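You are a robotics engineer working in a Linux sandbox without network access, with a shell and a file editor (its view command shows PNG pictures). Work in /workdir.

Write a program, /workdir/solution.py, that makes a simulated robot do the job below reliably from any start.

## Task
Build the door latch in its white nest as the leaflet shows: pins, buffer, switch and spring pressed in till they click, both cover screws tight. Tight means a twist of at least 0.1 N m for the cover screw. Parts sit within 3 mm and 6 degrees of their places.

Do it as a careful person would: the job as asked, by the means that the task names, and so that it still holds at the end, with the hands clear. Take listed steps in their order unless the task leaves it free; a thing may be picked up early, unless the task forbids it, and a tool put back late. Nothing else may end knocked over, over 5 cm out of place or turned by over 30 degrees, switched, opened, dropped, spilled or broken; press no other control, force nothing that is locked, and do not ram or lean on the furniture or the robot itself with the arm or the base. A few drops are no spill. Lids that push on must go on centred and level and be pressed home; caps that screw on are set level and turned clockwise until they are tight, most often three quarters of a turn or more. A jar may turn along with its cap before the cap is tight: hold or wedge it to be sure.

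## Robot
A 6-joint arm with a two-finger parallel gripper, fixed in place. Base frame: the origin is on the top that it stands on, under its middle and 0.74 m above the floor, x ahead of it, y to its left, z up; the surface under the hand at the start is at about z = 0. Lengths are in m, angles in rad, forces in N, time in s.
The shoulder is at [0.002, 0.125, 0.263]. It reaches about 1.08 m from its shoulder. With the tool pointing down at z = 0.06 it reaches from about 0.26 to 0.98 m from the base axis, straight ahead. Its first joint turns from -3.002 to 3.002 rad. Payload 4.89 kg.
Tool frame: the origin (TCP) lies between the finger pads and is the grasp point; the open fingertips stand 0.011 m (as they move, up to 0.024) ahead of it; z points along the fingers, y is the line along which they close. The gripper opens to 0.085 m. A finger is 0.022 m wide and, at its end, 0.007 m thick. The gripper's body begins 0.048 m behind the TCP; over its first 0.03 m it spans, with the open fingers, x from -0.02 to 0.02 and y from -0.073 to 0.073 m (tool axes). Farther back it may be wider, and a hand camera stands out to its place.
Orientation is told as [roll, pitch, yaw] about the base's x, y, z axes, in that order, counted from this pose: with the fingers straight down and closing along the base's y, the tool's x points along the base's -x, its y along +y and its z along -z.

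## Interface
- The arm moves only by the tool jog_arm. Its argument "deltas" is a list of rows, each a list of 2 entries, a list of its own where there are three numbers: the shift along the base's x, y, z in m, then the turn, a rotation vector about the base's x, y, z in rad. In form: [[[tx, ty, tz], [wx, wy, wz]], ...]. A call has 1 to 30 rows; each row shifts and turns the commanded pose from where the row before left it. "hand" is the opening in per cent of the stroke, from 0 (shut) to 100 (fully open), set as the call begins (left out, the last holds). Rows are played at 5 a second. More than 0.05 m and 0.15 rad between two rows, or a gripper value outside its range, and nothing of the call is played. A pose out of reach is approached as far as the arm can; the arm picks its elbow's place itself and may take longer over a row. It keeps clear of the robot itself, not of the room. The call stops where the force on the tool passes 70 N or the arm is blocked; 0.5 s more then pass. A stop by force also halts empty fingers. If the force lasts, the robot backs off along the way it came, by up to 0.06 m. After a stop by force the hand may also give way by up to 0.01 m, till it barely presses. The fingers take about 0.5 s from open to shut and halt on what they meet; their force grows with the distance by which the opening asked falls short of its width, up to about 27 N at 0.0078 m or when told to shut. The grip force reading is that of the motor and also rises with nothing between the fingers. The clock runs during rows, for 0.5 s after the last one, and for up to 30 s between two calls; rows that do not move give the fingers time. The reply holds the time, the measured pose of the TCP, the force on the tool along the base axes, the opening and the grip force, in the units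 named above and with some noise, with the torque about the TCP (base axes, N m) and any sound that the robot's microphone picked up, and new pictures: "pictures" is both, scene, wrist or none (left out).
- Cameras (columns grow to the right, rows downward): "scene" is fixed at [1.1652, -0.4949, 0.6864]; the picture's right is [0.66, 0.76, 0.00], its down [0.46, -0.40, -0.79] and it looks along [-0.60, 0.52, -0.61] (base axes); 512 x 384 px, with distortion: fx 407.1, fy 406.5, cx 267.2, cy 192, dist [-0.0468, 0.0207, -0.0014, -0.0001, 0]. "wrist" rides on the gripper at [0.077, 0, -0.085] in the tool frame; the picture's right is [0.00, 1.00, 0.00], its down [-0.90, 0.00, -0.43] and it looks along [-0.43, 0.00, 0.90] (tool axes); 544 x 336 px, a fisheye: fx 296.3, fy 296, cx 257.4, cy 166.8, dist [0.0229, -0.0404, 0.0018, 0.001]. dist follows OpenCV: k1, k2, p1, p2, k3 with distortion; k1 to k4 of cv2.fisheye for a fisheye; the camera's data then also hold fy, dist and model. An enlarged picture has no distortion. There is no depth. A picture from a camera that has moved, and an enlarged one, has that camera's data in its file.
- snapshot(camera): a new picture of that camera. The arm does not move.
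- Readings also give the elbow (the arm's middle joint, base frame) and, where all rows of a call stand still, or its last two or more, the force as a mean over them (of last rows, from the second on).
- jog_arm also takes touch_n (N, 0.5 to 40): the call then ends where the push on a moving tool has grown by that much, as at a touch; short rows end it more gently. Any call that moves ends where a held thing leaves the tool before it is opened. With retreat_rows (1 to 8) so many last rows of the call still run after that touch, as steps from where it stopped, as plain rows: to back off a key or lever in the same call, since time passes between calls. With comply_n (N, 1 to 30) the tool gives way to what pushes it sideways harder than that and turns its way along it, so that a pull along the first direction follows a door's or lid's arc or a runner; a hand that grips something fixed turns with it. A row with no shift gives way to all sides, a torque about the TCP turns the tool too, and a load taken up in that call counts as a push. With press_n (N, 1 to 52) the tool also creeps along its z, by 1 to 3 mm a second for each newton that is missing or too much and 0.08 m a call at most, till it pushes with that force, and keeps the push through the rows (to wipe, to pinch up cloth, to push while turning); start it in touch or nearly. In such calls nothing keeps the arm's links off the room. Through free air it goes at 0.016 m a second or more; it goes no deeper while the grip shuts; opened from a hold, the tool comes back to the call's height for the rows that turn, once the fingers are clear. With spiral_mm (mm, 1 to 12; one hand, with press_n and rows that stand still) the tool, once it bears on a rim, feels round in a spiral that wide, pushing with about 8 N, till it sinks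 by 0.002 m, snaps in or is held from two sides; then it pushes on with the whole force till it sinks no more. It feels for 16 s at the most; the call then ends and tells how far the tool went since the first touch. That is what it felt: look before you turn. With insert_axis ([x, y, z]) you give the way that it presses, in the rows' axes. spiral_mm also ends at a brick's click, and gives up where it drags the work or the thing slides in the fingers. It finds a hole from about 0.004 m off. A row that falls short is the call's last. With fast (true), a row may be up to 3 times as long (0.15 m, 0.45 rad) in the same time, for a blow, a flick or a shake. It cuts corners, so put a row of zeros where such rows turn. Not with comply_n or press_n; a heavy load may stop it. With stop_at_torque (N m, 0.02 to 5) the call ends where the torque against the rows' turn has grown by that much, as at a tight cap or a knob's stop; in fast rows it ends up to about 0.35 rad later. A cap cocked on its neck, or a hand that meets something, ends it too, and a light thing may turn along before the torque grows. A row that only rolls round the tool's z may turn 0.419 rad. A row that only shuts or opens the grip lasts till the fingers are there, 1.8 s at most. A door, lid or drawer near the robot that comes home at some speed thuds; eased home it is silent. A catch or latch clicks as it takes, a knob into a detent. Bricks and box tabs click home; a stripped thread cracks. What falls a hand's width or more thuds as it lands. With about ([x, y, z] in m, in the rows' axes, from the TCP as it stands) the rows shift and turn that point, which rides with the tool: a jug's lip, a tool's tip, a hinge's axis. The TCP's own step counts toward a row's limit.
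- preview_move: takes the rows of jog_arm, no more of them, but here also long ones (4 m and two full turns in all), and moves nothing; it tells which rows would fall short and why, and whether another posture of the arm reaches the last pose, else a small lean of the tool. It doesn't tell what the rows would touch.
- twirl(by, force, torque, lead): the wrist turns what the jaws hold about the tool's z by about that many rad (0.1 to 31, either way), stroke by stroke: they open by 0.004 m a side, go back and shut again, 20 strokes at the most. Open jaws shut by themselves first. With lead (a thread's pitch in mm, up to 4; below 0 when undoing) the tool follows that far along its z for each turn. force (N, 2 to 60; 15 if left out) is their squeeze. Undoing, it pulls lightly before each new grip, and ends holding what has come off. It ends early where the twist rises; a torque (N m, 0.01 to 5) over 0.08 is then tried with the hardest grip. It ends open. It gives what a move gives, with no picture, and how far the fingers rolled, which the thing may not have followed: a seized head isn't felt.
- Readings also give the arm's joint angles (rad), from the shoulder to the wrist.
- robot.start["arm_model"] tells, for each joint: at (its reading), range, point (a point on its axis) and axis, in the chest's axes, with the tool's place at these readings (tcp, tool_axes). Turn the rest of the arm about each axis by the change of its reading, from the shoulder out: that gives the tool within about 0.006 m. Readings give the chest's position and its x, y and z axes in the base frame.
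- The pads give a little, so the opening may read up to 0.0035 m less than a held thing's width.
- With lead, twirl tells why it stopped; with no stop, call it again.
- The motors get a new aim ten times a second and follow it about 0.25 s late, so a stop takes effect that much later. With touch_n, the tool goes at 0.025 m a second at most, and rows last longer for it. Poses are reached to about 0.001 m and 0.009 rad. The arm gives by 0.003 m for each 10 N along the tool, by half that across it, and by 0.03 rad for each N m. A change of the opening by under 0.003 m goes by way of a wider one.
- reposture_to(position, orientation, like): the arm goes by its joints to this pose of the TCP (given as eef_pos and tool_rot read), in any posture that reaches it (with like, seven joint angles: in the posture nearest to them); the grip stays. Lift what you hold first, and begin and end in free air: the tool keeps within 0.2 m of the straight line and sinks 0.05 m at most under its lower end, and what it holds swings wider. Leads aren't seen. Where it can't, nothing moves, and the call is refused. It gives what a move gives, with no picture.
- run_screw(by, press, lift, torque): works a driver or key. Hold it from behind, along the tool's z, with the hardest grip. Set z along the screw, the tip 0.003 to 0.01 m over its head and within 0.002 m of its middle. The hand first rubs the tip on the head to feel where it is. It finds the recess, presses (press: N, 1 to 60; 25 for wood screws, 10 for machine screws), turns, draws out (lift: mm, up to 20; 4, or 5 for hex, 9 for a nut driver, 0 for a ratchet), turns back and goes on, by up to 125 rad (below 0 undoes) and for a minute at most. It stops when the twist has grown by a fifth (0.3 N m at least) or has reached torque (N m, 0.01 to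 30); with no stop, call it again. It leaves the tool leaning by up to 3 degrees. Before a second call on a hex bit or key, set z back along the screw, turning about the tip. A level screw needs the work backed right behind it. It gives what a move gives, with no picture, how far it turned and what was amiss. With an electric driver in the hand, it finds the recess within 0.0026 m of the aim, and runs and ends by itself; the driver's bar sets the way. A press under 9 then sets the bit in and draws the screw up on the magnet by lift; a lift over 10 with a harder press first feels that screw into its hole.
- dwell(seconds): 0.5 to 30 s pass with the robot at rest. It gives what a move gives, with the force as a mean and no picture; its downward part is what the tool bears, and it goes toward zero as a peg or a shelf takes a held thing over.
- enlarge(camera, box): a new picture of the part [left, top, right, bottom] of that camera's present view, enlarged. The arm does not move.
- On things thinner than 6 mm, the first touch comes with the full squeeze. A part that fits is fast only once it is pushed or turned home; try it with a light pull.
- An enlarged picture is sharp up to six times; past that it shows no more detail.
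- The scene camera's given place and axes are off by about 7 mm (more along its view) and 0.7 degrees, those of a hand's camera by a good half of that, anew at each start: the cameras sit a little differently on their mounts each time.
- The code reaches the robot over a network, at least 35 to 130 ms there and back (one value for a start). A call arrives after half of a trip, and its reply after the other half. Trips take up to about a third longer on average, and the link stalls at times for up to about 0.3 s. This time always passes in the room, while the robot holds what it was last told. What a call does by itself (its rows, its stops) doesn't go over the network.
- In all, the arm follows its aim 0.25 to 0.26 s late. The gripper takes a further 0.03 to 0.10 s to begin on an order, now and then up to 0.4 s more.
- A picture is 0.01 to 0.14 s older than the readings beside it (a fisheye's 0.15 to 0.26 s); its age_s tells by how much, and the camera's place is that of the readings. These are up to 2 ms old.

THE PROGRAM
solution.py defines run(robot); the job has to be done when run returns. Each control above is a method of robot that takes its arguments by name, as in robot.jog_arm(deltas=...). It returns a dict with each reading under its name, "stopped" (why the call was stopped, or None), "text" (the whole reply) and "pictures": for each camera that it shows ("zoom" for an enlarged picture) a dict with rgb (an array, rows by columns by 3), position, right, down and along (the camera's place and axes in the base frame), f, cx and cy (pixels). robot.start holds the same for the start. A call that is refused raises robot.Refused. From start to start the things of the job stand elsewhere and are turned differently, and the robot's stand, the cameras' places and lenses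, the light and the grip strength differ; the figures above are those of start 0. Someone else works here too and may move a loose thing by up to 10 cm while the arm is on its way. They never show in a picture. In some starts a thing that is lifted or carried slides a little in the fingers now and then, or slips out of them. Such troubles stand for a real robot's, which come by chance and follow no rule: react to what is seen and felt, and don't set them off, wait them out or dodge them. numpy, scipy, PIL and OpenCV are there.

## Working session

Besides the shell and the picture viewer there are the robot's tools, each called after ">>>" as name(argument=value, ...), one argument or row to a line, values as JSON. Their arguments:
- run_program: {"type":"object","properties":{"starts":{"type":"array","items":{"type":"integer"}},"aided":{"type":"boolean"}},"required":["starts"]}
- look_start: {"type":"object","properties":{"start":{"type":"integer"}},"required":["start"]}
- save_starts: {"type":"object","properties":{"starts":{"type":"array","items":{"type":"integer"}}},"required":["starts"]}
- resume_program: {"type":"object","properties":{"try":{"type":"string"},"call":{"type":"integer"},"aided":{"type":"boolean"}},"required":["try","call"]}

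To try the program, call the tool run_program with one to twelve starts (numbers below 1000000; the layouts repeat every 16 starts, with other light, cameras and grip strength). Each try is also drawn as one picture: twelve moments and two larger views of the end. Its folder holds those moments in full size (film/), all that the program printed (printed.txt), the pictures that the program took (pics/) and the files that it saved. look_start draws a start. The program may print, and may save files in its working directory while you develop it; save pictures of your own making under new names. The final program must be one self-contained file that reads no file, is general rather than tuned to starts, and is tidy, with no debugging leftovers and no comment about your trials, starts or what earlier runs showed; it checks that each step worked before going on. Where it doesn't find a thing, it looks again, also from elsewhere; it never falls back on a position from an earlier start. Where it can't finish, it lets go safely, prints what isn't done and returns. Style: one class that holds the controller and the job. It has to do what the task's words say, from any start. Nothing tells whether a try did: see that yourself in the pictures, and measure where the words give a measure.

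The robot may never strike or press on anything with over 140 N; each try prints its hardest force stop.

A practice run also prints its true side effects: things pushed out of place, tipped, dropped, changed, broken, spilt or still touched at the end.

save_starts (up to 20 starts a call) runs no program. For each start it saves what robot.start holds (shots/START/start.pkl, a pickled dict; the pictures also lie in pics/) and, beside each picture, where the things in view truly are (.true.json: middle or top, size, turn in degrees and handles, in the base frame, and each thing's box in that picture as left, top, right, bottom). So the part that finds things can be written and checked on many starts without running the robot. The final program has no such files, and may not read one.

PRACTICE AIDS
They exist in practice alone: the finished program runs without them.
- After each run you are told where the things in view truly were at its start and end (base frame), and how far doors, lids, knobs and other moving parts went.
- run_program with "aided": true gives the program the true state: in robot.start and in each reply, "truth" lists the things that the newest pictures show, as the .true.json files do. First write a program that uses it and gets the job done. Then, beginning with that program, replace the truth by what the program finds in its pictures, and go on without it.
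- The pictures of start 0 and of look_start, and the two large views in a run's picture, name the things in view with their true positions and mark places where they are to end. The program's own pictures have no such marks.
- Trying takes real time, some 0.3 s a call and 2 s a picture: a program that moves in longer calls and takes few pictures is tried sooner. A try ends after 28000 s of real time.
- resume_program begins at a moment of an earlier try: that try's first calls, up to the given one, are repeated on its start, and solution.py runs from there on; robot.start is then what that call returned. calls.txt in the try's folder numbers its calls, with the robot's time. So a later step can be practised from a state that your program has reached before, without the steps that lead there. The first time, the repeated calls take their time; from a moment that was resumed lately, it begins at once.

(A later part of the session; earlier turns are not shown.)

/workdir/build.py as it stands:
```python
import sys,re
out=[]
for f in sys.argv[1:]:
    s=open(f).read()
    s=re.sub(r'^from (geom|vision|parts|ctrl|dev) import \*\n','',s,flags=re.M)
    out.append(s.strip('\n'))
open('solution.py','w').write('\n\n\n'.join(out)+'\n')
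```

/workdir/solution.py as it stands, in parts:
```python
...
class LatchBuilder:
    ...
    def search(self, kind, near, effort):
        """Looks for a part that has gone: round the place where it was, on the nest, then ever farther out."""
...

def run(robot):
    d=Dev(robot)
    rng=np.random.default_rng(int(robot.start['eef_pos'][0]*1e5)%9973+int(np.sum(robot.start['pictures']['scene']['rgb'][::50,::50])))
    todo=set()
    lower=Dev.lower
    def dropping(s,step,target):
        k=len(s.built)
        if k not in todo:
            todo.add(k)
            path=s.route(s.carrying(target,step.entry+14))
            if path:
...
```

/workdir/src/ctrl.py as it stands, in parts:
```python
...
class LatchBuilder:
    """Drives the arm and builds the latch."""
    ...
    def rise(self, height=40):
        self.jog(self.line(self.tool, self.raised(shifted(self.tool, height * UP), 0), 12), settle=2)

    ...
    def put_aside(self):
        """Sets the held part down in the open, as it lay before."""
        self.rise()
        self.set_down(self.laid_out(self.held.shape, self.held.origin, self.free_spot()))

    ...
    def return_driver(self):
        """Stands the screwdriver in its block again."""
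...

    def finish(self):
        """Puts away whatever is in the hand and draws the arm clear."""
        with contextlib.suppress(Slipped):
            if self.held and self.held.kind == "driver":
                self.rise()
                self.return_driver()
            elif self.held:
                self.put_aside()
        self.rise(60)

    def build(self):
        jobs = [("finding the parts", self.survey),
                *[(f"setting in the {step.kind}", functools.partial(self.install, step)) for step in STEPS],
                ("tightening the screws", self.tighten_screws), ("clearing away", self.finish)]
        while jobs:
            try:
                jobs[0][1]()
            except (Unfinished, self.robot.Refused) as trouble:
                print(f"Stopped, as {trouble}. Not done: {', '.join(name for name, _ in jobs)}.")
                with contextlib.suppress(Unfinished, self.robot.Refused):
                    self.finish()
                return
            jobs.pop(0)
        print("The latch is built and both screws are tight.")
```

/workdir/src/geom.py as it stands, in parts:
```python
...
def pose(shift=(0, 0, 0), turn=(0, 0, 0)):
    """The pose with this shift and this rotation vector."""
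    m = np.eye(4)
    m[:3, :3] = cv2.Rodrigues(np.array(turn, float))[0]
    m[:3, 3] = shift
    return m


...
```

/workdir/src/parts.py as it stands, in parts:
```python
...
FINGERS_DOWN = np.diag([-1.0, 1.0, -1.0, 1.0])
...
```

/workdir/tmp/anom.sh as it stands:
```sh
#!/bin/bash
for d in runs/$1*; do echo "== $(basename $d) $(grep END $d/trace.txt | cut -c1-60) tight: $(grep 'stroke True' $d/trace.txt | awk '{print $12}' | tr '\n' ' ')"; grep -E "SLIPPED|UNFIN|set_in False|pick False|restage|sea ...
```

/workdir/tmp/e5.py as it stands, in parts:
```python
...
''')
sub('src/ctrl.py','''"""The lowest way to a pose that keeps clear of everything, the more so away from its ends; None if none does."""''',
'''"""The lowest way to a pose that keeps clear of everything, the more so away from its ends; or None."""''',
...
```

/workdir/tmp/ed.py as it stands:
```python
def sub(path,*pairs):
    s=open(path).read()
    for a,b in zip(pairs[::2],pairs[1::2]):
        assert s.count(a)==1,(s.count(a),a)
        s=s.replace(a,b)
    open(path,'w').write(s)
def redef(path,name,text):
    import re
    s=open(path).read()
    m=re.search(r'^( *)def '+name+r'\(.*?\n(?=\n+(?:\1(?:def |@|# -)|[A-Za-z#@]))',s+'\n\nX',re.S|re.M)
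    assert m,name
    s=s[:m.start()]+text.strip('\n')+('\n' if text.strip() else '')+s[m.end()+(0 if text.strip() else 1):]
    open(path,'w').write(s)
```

View /workdir/tmp/a.png

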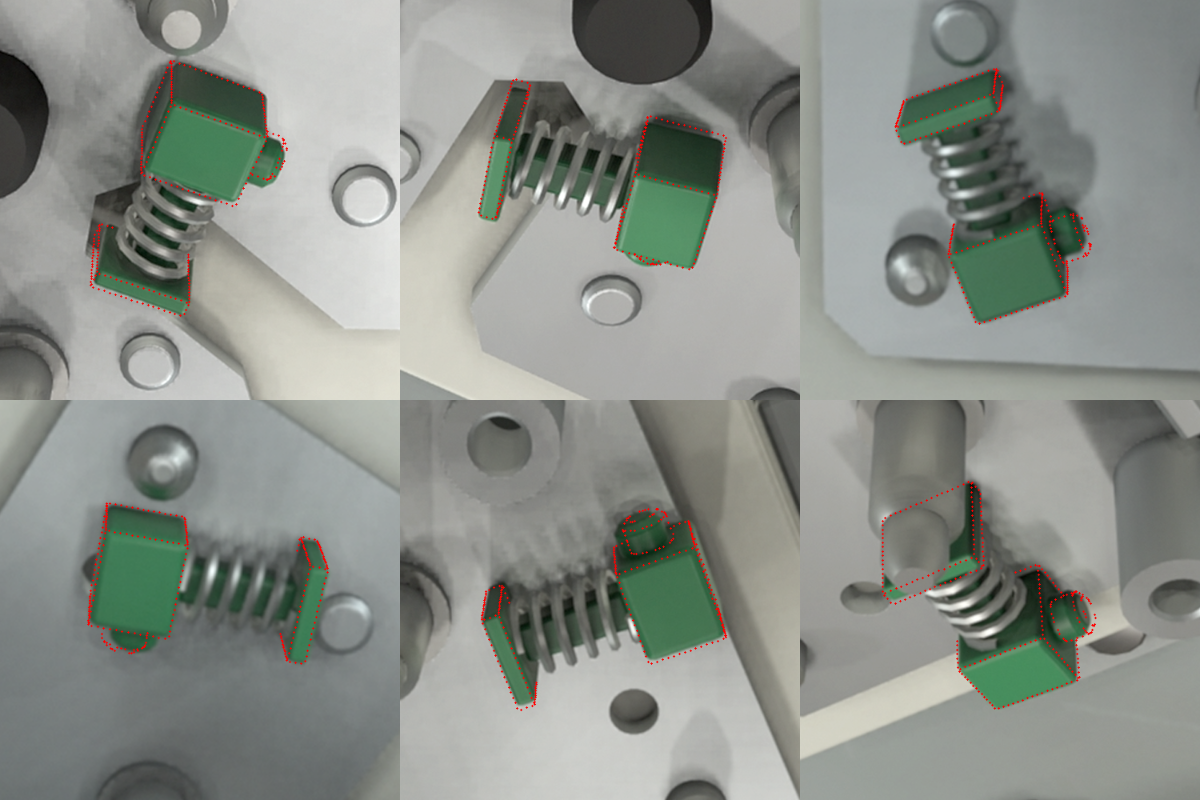

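```bash
cd /workdir; export OMP_NUM_THREADS=1 OPENBLAS_NUM_THREADS=1; python3 - <<'E'
import sys; sys.path.insert(0,'tmp')
from ed import *
p='src/ctrl.py'
redef(p,'finish','''
    def finish(self):
        """Puts away whatever is in the hand and draws the arm clear; failing its block, the driver is laid down."""
        with contextlib.suppress(Slipped):
            if self.held and self.held.kind == "driver":
                self.rise()
                try:
                    self.return_driver()
                except Unfinished:
                    self.held.origin = pose(turn=(0, 1.2, 0)) @ FINGERS_DOWN @ self.held.where
            if self.held:
                self.put_aside()
        self.rise(60)
''')
sub(p,'''    def build(self):
''','''    def build(self):
        """Does the whole job; whatever stops it, the hand is emptied and the rest is reported."""
''','''            except (Unfinished, self.robot.Refused) as trouble:
                print(f"Stopped, as {trouble}. Not done: {', '.join(name for name, _ in jobs)}.")
                with contextlib.suppress(Unfinished, self.robot.Refused):
''','''            except Exception as trouble:
                print(f"Stopped: {trouble}. Not done: {', '.join(name for name, _ in jobs)}.")
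                with contextlib.suppress(self.robot.Refused):
''')
open('src/head.py','w').write('''"""Builds the door latch in its nest and tightens its cover screws.

The kit's parts are modelled as solids and found by fitting their edges to the hand camera's pictures.  Each one is
gripped, looked at in the fingers, lowered by touch and checked in its place; what gets away is sought again.
"""
''')
open('src/main.py','w').write('''def run(robot):
    LatchBuilder(robot).build()
''')
open('fin.sh','w').write('''#!/bin/bash
python3 build.py src/head.py src/geom.py src/vision.py src/parts.py src/ctrl.py src/main.py
python3 - <<'F'
s=open('solution.py').read().replace('"""\\n\\n\\nimport','"""\\n\\nimport',1)
open('solution.py','w').write(s)
F
python3 -m pyflakes solution.py; python3 -m py_compile solution.py; awk 'length>120' solution.py; wc -l solution.py
''')
E
chmod +x fin.sh; ./fin.sh; head -20 solution.py; cat src/vision.py
```

```text
2101 solution.py
"""Builds the door latch in its nest and tightens its cover screws.

The kit's parts are modelled as solids and found by fitting their edges to the hand camera's pictures.  Each one is
gripped, looked at in the fingers, lowered by touch and checked in its place; what gets away is sought again.
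"""

import contextlib
import functools
import itertools
from operator import attrgetter, itemgetter
from types import SimpleNamespace as Bag

import cv2
import numpy as np
from scipy.ndimage import binary_erosion
from scipy.spatial import ConvexHull, cKDTree
from scipy.spatial.transform import Rotation

# ---------------------------------------------------------------------------
# Poses.  Lengths are in mm throughout; a pose is a 4 x 4 matrix.
from geom import *

# ---------------------------------------------------------------------------
# Pictures: projection, colours and the fit of a shape to a picture's edges.
# ---------------------------------------------------------------------------


REACHES = (2, 1.5, 1, 0.7, 0.5, 0.5)
ON_TABLE, LEANING = (3, 3, 0.05, 1e-4, 1e-4, 0.1), (4, 4, 4, 0.25, 0.25, 0.15)


def make_view(picture):
    """A picture with its camera; `img` is the square root of its light, which evens out contrast."""
    u, _, vt = np.linalg.svd(np.array([picture["right"], picture["down"], picture["along"]], float).T)
    cam = pose(np.array(picture["position"], float) * 1000)
    cam[:3, :3] = u @ vt
    rgb = np.ascontiguousarray(picture["rgb"], np.uint8)
    img = cv2.GaussianBlur(np.sqrt(rgb.astype(np.float32) + 8) * 16, (0, 0), 0.9)
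    return Bag(rgb=rgb, img=img, cam=cam, f=np.array([picture["f"], picture.get("fy", picture["f"])]),
               c=np.array([picture["cx"], picture["cy"]]), model=picture.get("model"),
               dist=picture.get("dist"), tool=None, screens=[], free=np.ones(rgb.shape[:2], np.float32))


def project(view, points):
    local = apply(inv(view.cam), points)
    xy = local[..., :2] / np.maximum(local[..., 2:], 1.0)
    r = np.linalg.norm(xy, axis=-1, keepdims=True) + 1e-9
    if view.model == "fisheye":
        t = np.arctan(r)
        xy = xy / r * t * (1 + sum(k * t ** (2 * i + 2) for i, k in enumerate(view.dist)))
    elif view.model == "radial":
        r = np.minimum(r, 1.2)
        xy = xy * (1 + view.dist[0] * r ** 2 + view.dist[1] * r ** 4)
    return xy * view.f + view.c


def on_plane(view, pixels, z):
    """Where the rays through these pixels of an enlarged picture meet the height z."""
    xy = (np.asarray(pixels, float) - view.c) / view.f
    rays = np.concatenate([xy, np.ones_like(xy[..., :1])], -1) @ view.cam[:3, :3].T
    return view.cam[:3, 3] + rays * (z - view.cam[2, 3]) / np.minimum(rays[..., 2:], -1e-3)


def pixels_per_mm(view, point):
    return view.f[0] / max(apply(inv(view.cam), point)[2], 1.0)


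def in_picture(view, uv, margin=3):
    h, w = view.rgb.shape[:2]
    return (uv[..., 0] > margin) & (uv[..., 1] > margin) & (uv[..., 0] < w - 1 - margin) & (uv[..., 1] < h - 1 - margin)


def sample(image, uv):
    uv = uv.astype(np.float32)
    return cv2.remap(image, uv[..., 0], uv[..., 1], cv2.INTER_LINEAR, borderMode=cv2.BORDER_REPLICATE)


def plan_grid(origin, half_x, half_y, step):
    """Points in the x-y plane of the pose `origin`, as a picture's rows and columns."""
    xs, ys = np.meshgrid(np.arange(-half_x, half_x + 1e-6, step), np.arange(-half_y, half_y + 1e-6, step))
    return apply(origin, np.dstack([xs, ys, np.zeros_like(xs)]))


def table_colour(views):
    return np.median(np.vstack([view.rgb[::4, ::4].reshape(-1, 3) for view in views]), 0)


def tones(view, grey):
    """Each pixel against the table, in logarithms: brightness, red over green and green over blue."""
    ratio = np.log((cv2.GaussianBlur(view.rgb.astype(np.float32), (0, 0), 0.8) + 4) / (grey + 4)).astype(np.float32)
    return np.dstack([ratio.mean(2), ratio[..., 0] - ratio[..., 1], ratio[..., 1] - ratio[..., 2]])


def likeness(tone, hue):
    """How near each pixel is to a hue, from 0 to 1; without a hue, to the warm white of nest and paper."""
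    if hue is None:
        return np.interp(tone[..., 1] + tone[..., 2], (0, 0.06, 0.17, 0.25), (0, 1, 1, 0)) * np.interp(
            tone[..., 0], (-0.3, 0.25), (0, 1))
    return np.clip(1.5 - 2.2 * np.linalg.norm(tone[..., 1:] - hue, axis=2) / np.linalg.norm(hue), 0, 1)


def locate(maps, inner, outer, centre, span, step, yaws):
    """The pose on the table at which (view, measure) maps are high at the inner points and low at the outer."""
    marks = np.vstack([inner, outer])
    weights = np.r_[np.full(len(inner), 1 / len(inner)), np.full(len(outer), -1 / len(outer))]
    reach, pad = int(span / step), int(np.linalg.norm(marks[:, :2], axis=1).max() / step) + 1
    layers = {}
    for z in set(marks[:, 2]):
        grid = plan_grid(flat(centre[0], centre[1], z), (reach + pad) * step, (reach + pad) * step, step)
        total, count = 0, 0
        for view, measure in maps:
            uv = project(view, grid)
            seen = in_picture(view, uv)
            total, count = total + sample(measure.astype(np.float32), uv) * seen, count + seen
        layers[z] = total / (count + 0.7)
    best, size = (-np.inf, None), 2 * reach + 1
    for yaw in yaws:
        cells = np.round(apply(flat(0, 0, 0, yaw), marks)[:, :2] / step).astype(int) + pad
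        score = sum(w * layers[z][i:i + size, j:j + size] for (j, i), z, w in zip(cells, marks[:, 2], weights))
        i, j = np.unravel_index(score.argmax(), score.shape)
        if score[i, j] > best[0]:
            best = (score[i, j], flat(centre[0] + (j - reach) * step, centre[1] + (i - reach) * step, 0, yaw))
    return best


def patch(half_x, half_y, z):
    """Points all over a level rectangle."""
    return np.array([(x, y, z) for x in np.linspace(-half_x, half_x, 7) for y in np.linspace(-half_y, half_y, 5)])


def rim(half_x, half_y, z):
    """Points round a level rectangle."""
    points = patch(half_x, half_y, z)
    return points[(np.abs(points[:, :2]) > (0.99 * half_x, 0.99 * half_y)).any(1)]


def find_edges(view, uv, normals, reach):
    """The offset along each normal of the likeliest edge within reach (pixels), and its strength."""
    steps = np.arange(-int(reach) - 2, int(reach) + 3)
    line = uv[:, None] + normals[:, None] * steps[:, None]
    aside = normals[:, None, ::-1] * (2, -2)
    profile = (sample(view.img, line) + sample(view.img, line + aside) + sample(view.img, line - aside)) / 3
    slope = np.linalg.norm(profile[:, 2:] - profile[:, :-2], axis=2) / 2
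    peaks = (slope[:, 1:-1] >= slope[:, :-2]) & (slope[:, 1:-1] > slope[:, 2:])
    merit = peaks * np.sqrt(slope[:, 1:-1]) * np.exp(-0.5 * (steps[2:-2] / (0.6 * reach)) ** 2)
    rows, best = np.arange(len(uv)), merit.argmax(1) + 1
    a, b, c = slope[rows, best - 1], slope[rows, best], slope[rows, best + 1]
    offset = steps[best + 1] + np.clip(0.5 * (a - c) / np.minimum(a - 2 * b + c, -1e-6), -0.5, 0.5)
    along = np.linalg.norm(sample(view.img, (uv + normals * offset[:, None])[:, None] + aside / 2)
                           - sample(view.img, (uv + normals * offset[:, None])[:, None] - aside / 2), axis=2)[:, 0] / 2
    return offset, np.maximum(b - along, 0) * (merit.max(1) > 0)


def edge_terms(view, shape, where, reach, others=()):
    """For each visible edge sample: its place, its misfit in mm, the misfit's gradient and its weight."""
    points, tangents, outline = visible_edges(shape, where, view.cam[:3, 3], [*others, *view.screens])
    points = apply(where, points)
    uv = project(view, points)
    run = project(view, points + 0.3 * tangents @ where[:3, :3].T) - uv
    scale = pixels_per_mm(view, apply(where, shape.middle))
    keep = in_picture(view, uv) & (np.linalg.norm(run, axis=1) > 0.05 * scale)
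    if keep.sum() < 8:
        return None
    points, uv, normals, outline = points[keep], uv[keep], unit(run[keep])[:, ::-1] * (-1, 1), outline[keep]
    reach_px = max(2.5, reach * scale)
    offset, strength = find_edges(view, uv, normals, reach_px)
    gradient = np.stack([np.sum((project(view, points + step) - uv) * normals, 1) for step in np.eye(3) * 0.1], 1) * 10
    clear = np.clip((strength - 0.7) / 3, 0, 1)
    weight = clear * np.where(outline, 1, 0.5) / (1 + (offset / (0.4 * reach_px)) ** 2) ** 2
    noise = max(0.8, 0.15 * scale) / scale
    agrees = np.clip((strength - 0.5) / 1.5, 0, 1) * (np.abs(offset) < max(1.3, 0.4 * scale))
    return Bag(points=points, misfit=offset / scale, gradient=gradient / scale, agrees=agrees, outline=outline,
               weight=weight / noise ** 2 * min(1, 60 / len(weight)))


def motion_terms(terms, axes):
    """How the misfits change with a small shift and turn in the frame `axes`."""
    rotation = axes[:3, :3]
    return np.hstack([terms.gradient @ rotation, np.cross(terms.points - axes[:3, 3], terms.gradient) @ rotation])


def nudge(where, axes, step):
    return axes @ pose(step[:3], step[3:]) @ inv(axes) @ where


def fit(shape, where, views, slack, reaches=REACHES, axes=None, others=(), anchor=None):
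    """Moves a shape onto the pictures' edges; gives its pose, the length of the edges seen and the share that agrees.

    `slack` tells how far it may shift along and turn about the `axes` (the base's if none) from `anchor`."""
    anchor = where if anchor is None else anchor
    frame = np.eye(4) if axes is None else axes.copy()
    stiffness = 1 / np.square(slack)
    found = []
    for reach in reaches:
        frame[:3, 3] = apply(where, shape.middle)
        away = np.r_[frame[:3, 3] - apply(anchor, shape.middle), rotvec(where @ inv(anchor))]
        normal, rhs = np.diag(stiffness), -stiffness * (away.reshape(2, 3) @ frame[:3, :3]).ravel()
        found = [t for t in (edge_terms(view, shape, where, reach, others) for view in views) if t]
        for terms in found:
            jacobian = motion_terms(terms, frame)
            normal += jacobian.T @ (jacobian * terms.weight[:, None])
            rhs += jacobian.T @ (terms.weight * terms.misfit)
        where = nudge(where, frame, np.linalg.solve(normal, rhs))
    lengths = np.concatenate([[], *(np.where(t.outline, 1, 0.4) for t in found)]) * shape.spacing
    if lengths.sum() < 0.4 * shape.radius:
        return Bag(where=where, agreement=0.0, length=0.0, evidence=-99.0)
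    agreement = float(np.concatenate([t.agrees for t in found]) @ lengths / lengths.sum())
    length = lengths.sum() / len(found)
    return Bag(where=where, agreement=agreement, length=length, evidence=(agreement - 0.45) * length)


def shaken(shape, where, views, pivots, others=()):
    """The best fit that comes of turning a shape about these of its points, by less and less, and fitting it again."""
    dice, best = np.random.default_rng(0), Bag(where=where, evidence=-np.inf)
    for spread in np.linspace(0.2, 0.04, 7):
        poses = [best.where] + [turned(best.where, dice.normal(0, spread, 3), apply(best.where, pivot))
                                for pivot in dice.choice(pivots, 10)]
        reaches = (shape.radius / 8, shape.radius / 12, 3, 2.5, 2, 1.5, 1, 0.7, 0.5)
        best = max([best] + [fit(shape, start, views, LEANING, reaches, others=others) for start in poses],
                   key=evidence_of)
    return best


def fit_with_camera(shape, where, views, mount, given, slack):
    """Fits a shape and the hand camera's mount together; gives both and the share of edges that agree."""
    anchor = where
    stiffness = 1 / np.square(np.r_[slack, 6, 6, 6, 0.012, 0.012, 0.012])
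    for reach in (15, 12, 10, 8, 6, 4, 3, 2, 1.5, 1.5, 1, 1):
        frame, off = pose(apply(where, shape.middle)), inv(given) @ mount
        away = np.r_[frame[:3, 3] - apply(anchor, shape.middle), rotvec(where @ inv(anchor)), off[:3, 3], rotvec(off)]
        normal, rhs, agrees = np.diag(stiffness), -stiffness * away, [0.0]
        for view in views:
            view.cam = view.tool @ mount
            terms = edge_terms(view, shape, where, reach)
            if terms:
                jacobian = np.hstack([motion_terms(terms, frame), -motion_terms(terms, view.cam)])
                normal += jacobian.T @ (jacobian * terms.weight[:, None])
                rhs += jacobian.T @ (terms.weight * terms.misfit)
                agrees += list(terms.agrees)
        step = np.linalg.solve(normal, rhs)
        where, mount = nudge(where, frame, step[:6]), mount @ pose(step[6:9], step[9:])
    return Bag(where=where, mount=mount, agreement=float(np.mean(agrees)))


def edge_field(view, grid):
    """How clear an edge is at each point of a grid, times the cosine and sine of twice its direction."""
    uv = project(view, grid)
    scale = pixels_per_mm(view, grid.mean((0, 1))) * np.linalg.norm(grid[0, 1] - grid[0, 0])
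    plan = sample(cv2.GaussianBlur(view.img, (0, 0), 0.4 * scale), uv)
    gx, gy = cv2.Sobel(plan, cv2.CV_32F, 1, 0) / 8, cv2.Sobel(plan, cv2.CV_32F, 0, 1) / 8
    xx, yy, xy = (gx * gx).sum(2), (gy * gy).sum(2), (gx * gy).sum(2)
    strength = np.sqrt(xx + yy)
    ridge = np.clip(2.5 * (strength / (cv2.GaussianBlur(strength, (0, 0), 2.5) + 0.5) - 0.8), 0, 1)
    free = in_picture(view, uv) * sample(view.free, uv)
    clear = np.clip((strength - 0.8) / 4, 0, 1) * ridge * free / (xx + yy + 1e-6)
    return cv2.GaussianBlur(np.dstack([clear * (xx - yy), clear * 2 * xy]).astype(np.float32), (0, 0), 0.8)


def match(shape, poses, views, centre, span, step, level=None):
    """Slides a shape in each of its poses over the table, up to `span` from the centre.

    Gives the best place of each pose with its score, best first.  With a level, only the edges at that
    height count, which look the same from everywhere."""
    poses = [shifted(p, (np.asarray(centre) - apply(p, shape.middle)) * (1, 1, 0)) for p in poses]
    height = apply(poses[0], shape.middle)[2] if level is None else level
    reach, size = int(span / step), int(shape.radius * (1.5 if level is None else 1.05) / step) + 2
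    grid = plan_grid(flat(centre[0], centre[1], height), (reach + size) * step, (reach + size) * step, step)
    fields = [edge_field(view, grid) for view in views]
    found = []
    for where in poses:
        score = np.zeros((2 * reach + 1, 2 * reach + 1), np.float32)
        for view, field in zip(views, fields):
            eye = view.cam[:3, 3]
            if level is None:
                points, tangents, outline = visible_edges(shape, where, eye)
            else:
                chosen = shape.sharp & (np.abs(apply(where, shape.points)[:, 2] - level) < 0.5)
                points, tangents, outline = shape.points[chosen], shape.tangents[chosen], chosen[chosen]
            ends = apply(where, np.array([points, points + 0.3 * tangents]))
            ends = (eye + (ends - eye) * (height - eye[2]) / (ends[..., 2:] - eye[2]))[..., :2]
            run = ends[1] - ends[0]
            weight = np.where(outline, 1, 0.5) * np.linalg.norm(run, axis=1)
            twice = 2 * np.arctan2(run[:, 1], run[:, 0])
            cells = np.clip(np.round((ends[0] - centre[:2]) / step).astype(int) + size, 0, 2 * size)
            template = np.zeros((2 * size + 1, 2 * size + 1, 2), np.float32)
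            np.add.at(template, (cells[:, 1], cells[:, 0]),
                      -np.column_stack([np.cos(twice), np.sin(twice)]) * (weight / weight.sum())[:, None])
            score += cv2.matchTemplate(field, template, cv2.TM_CCORR) / len(views)
        i, j = np.unravel_index(score.argmax(), score.shape)
        found.append((float(score[i, j]), shifted(where, ((j - reach) * step, (i - reach) * step, 0))))
    return sorted(found, key=first_of, reverse=True)


def spun(rest, count):
    """A resting pose turned to `count` headings."""
    return [flat(0, 0, 0, yaw) @ rest for yaw in np.arange(count) * 2 * np.pi / count]


def silhouette(view, shape, where, margin):
    """The pixels that a shape covers, and those within `margin` mm of it."""
    mask = np.zeros(view.rgb.shape[:2], np.uint8)
    for piece in shape.pieces:
        low, high = (apply(where, np.column_stack([piece.outline, np.full(len(piece.outline), z)]))
                     for z in (piece.low, piece.high))
        depth = apply(inv(view.cam), np.vstack([low, high]))[:, 2]
        if depth.max() > 30:
            low, high = (np.clip(project(view, p), -20000, 20000).round().astype(np.int32) for p in (low, high))
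            for face in [low, high, *np.stack([low, np.roll(low, 1, 0), np.roll(high, 1, 0), high], 1)]:
                cv2.fillPoly(mask, [face], 1)
    scale = view.f[0] / np.linalg.norm(apply(where, shape.middle) - view.cam[:3, 3])
    return cv2.distanceTransform(1 - mask, cv2.DIST_L2, 3) <= margin * scale


def drawn_edges(view, shape, where, margin, others):
    """The pixels within `margin` mm of the edges that a shape shows among the others."""
    mask = np.ones(view.rgb.shape[:2], np.uint8)
    uv = project(view, apply(where, visible_edges(shape, where, view.cam[:3, 3], others)[0]))
    columns, rows = uv[in_picture(view, uv, 0)].round().astype(int).T
    mask[rows, columns] = 0
    return cv2.distanceTransform(mask, cv2.DIST_L2, 3) <= margin * pixels_per_mm(view, apply(where, shape.middle))


def fine_detail(view):
    """The fine detail in the free part of a picture, of which shadows have little, and the picture's scale."""
    scale = pixels_per_mm(view, on_plane(view, np.array(view.rgb.shape[1::-1]) / 2, 0))
    light = np.log(view.rgb.astype(np.float32).mean(2) + 20)
    fine, coarse = (cv2.GaussianBlur(light * view.free, (0, 0), mm * scale)
                    / (cv2.GaussianBlur(view.free, (0, 0), mm * scale) + 1e-6) for mm in (0.7, 1.8))
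    return np.abs(fine - coarse) * view.free, scale


def busy_spots(view):
    """The small places with much detail, as (strength, pixel)."""
    detail, scale = fine_detail(view)
    strength = np.sqrt(cv2.GaussianBlur(detail ** 2, (0, 0), 3.5 * scale))
    peaks = strength == cv2.dilate(strength, np.ones((int(14 * scale) | 1,) * 2, np.uint8))
    return [(strength[i, j], np.array([j, i])) for i, j in np.argwhere(peaks & (strength > 0.025))]


def busiest_place(views, centre, span, radius):
    """The place, up to `span` from the centre, that has most detail within a radius of it."""
    grid = plan_grid(flat(centre[0], centre[1], 15), span + radius, span + radius, 1)
    total, count = 0, 0
    for view in views:
        uv = project(view, grid)
        seen = in_picture(view, uv)
        total, count = total + np.interp(sample(fine_detail(view)[0], uv), (0.008, 0.025), (0, 1)) * seen, count + seen
    busy = cv2.GaussianBlur(total / np.maximum(count, 1), (0, 0), radius / 1.8)
    return grid.reshape(-1, 3)[np.argmax(busy * (np.linalg.norm((grid - centre)[..., :2], axis=2) < span))]
python3.13: No module named pyflakes
```

```bash
cd /workdir; cat > tmp/lint.py <<'E'
import ast,builtins,re,symtable
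src=open('/workdir/solution.py').read(); t=ast.parse(src)
top=symtable.symtable(src,'s','exec'); defined={s.get_name() for s in top.get_symbols() if s.is_assigned() or s.is_imported() or s.is_namespace()}
used=set()
def walk(tb):
    for s in tb.get_symbols():
        if s.is_referenced() and (s.is_global() or tb is top): used.add(s.get_name())
    for c in tb.get_children(): walk(c)
walk(top)
print('undefined',used-defined-set(dir(builtins))); print('unused',defined-used-{'run'})
cls=[n for n in t.body if isinstance(n,ast.ClassDef) and n.name=='LatchBuilder'][0]
meths={n.name for n in cls.body if isinstance(n,ast.FunctionDef)}
loads={n.attr for n in ast.walk(cls) if isinstance(n,ast.Attribute) and isinstance(n.value,ast.Name) and n.value.id=='self' and isinstance(n.ctx,ast.Load)}
stores={n.attr for n in ast.walk(cls) if isinstance(n,ast.Attribute) and isinstance(n.value,ast.Name) and n.value.id=='self' and isinstance(n.ctx,ast.Store)}
print('no attr',loads-meths-stores,'unused methods',meths-loads-{'__init__','build'},'unused attrs',stores-loads)
print([l for l in src.split('\n') if re.search(r'open\(|pickle|truth|print\(',l)])
E
sed -i 's#python3 -m pyflakes solution.py;#python3 tmp/lint.py;#' fin.sh; ./fin.sh; cp solution.py tmp/final_v1.py
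```

```text
undefined set()
unused {'THREAD'}
no attr set() unused methods set() unused attrs set()
['                print(f"Stopped: {trouble}. Not done: {\', \'.join(name for name, _ in jobs)}.")', '        print("The latch is built and both screws are tight.")']
2101 solution.py
```

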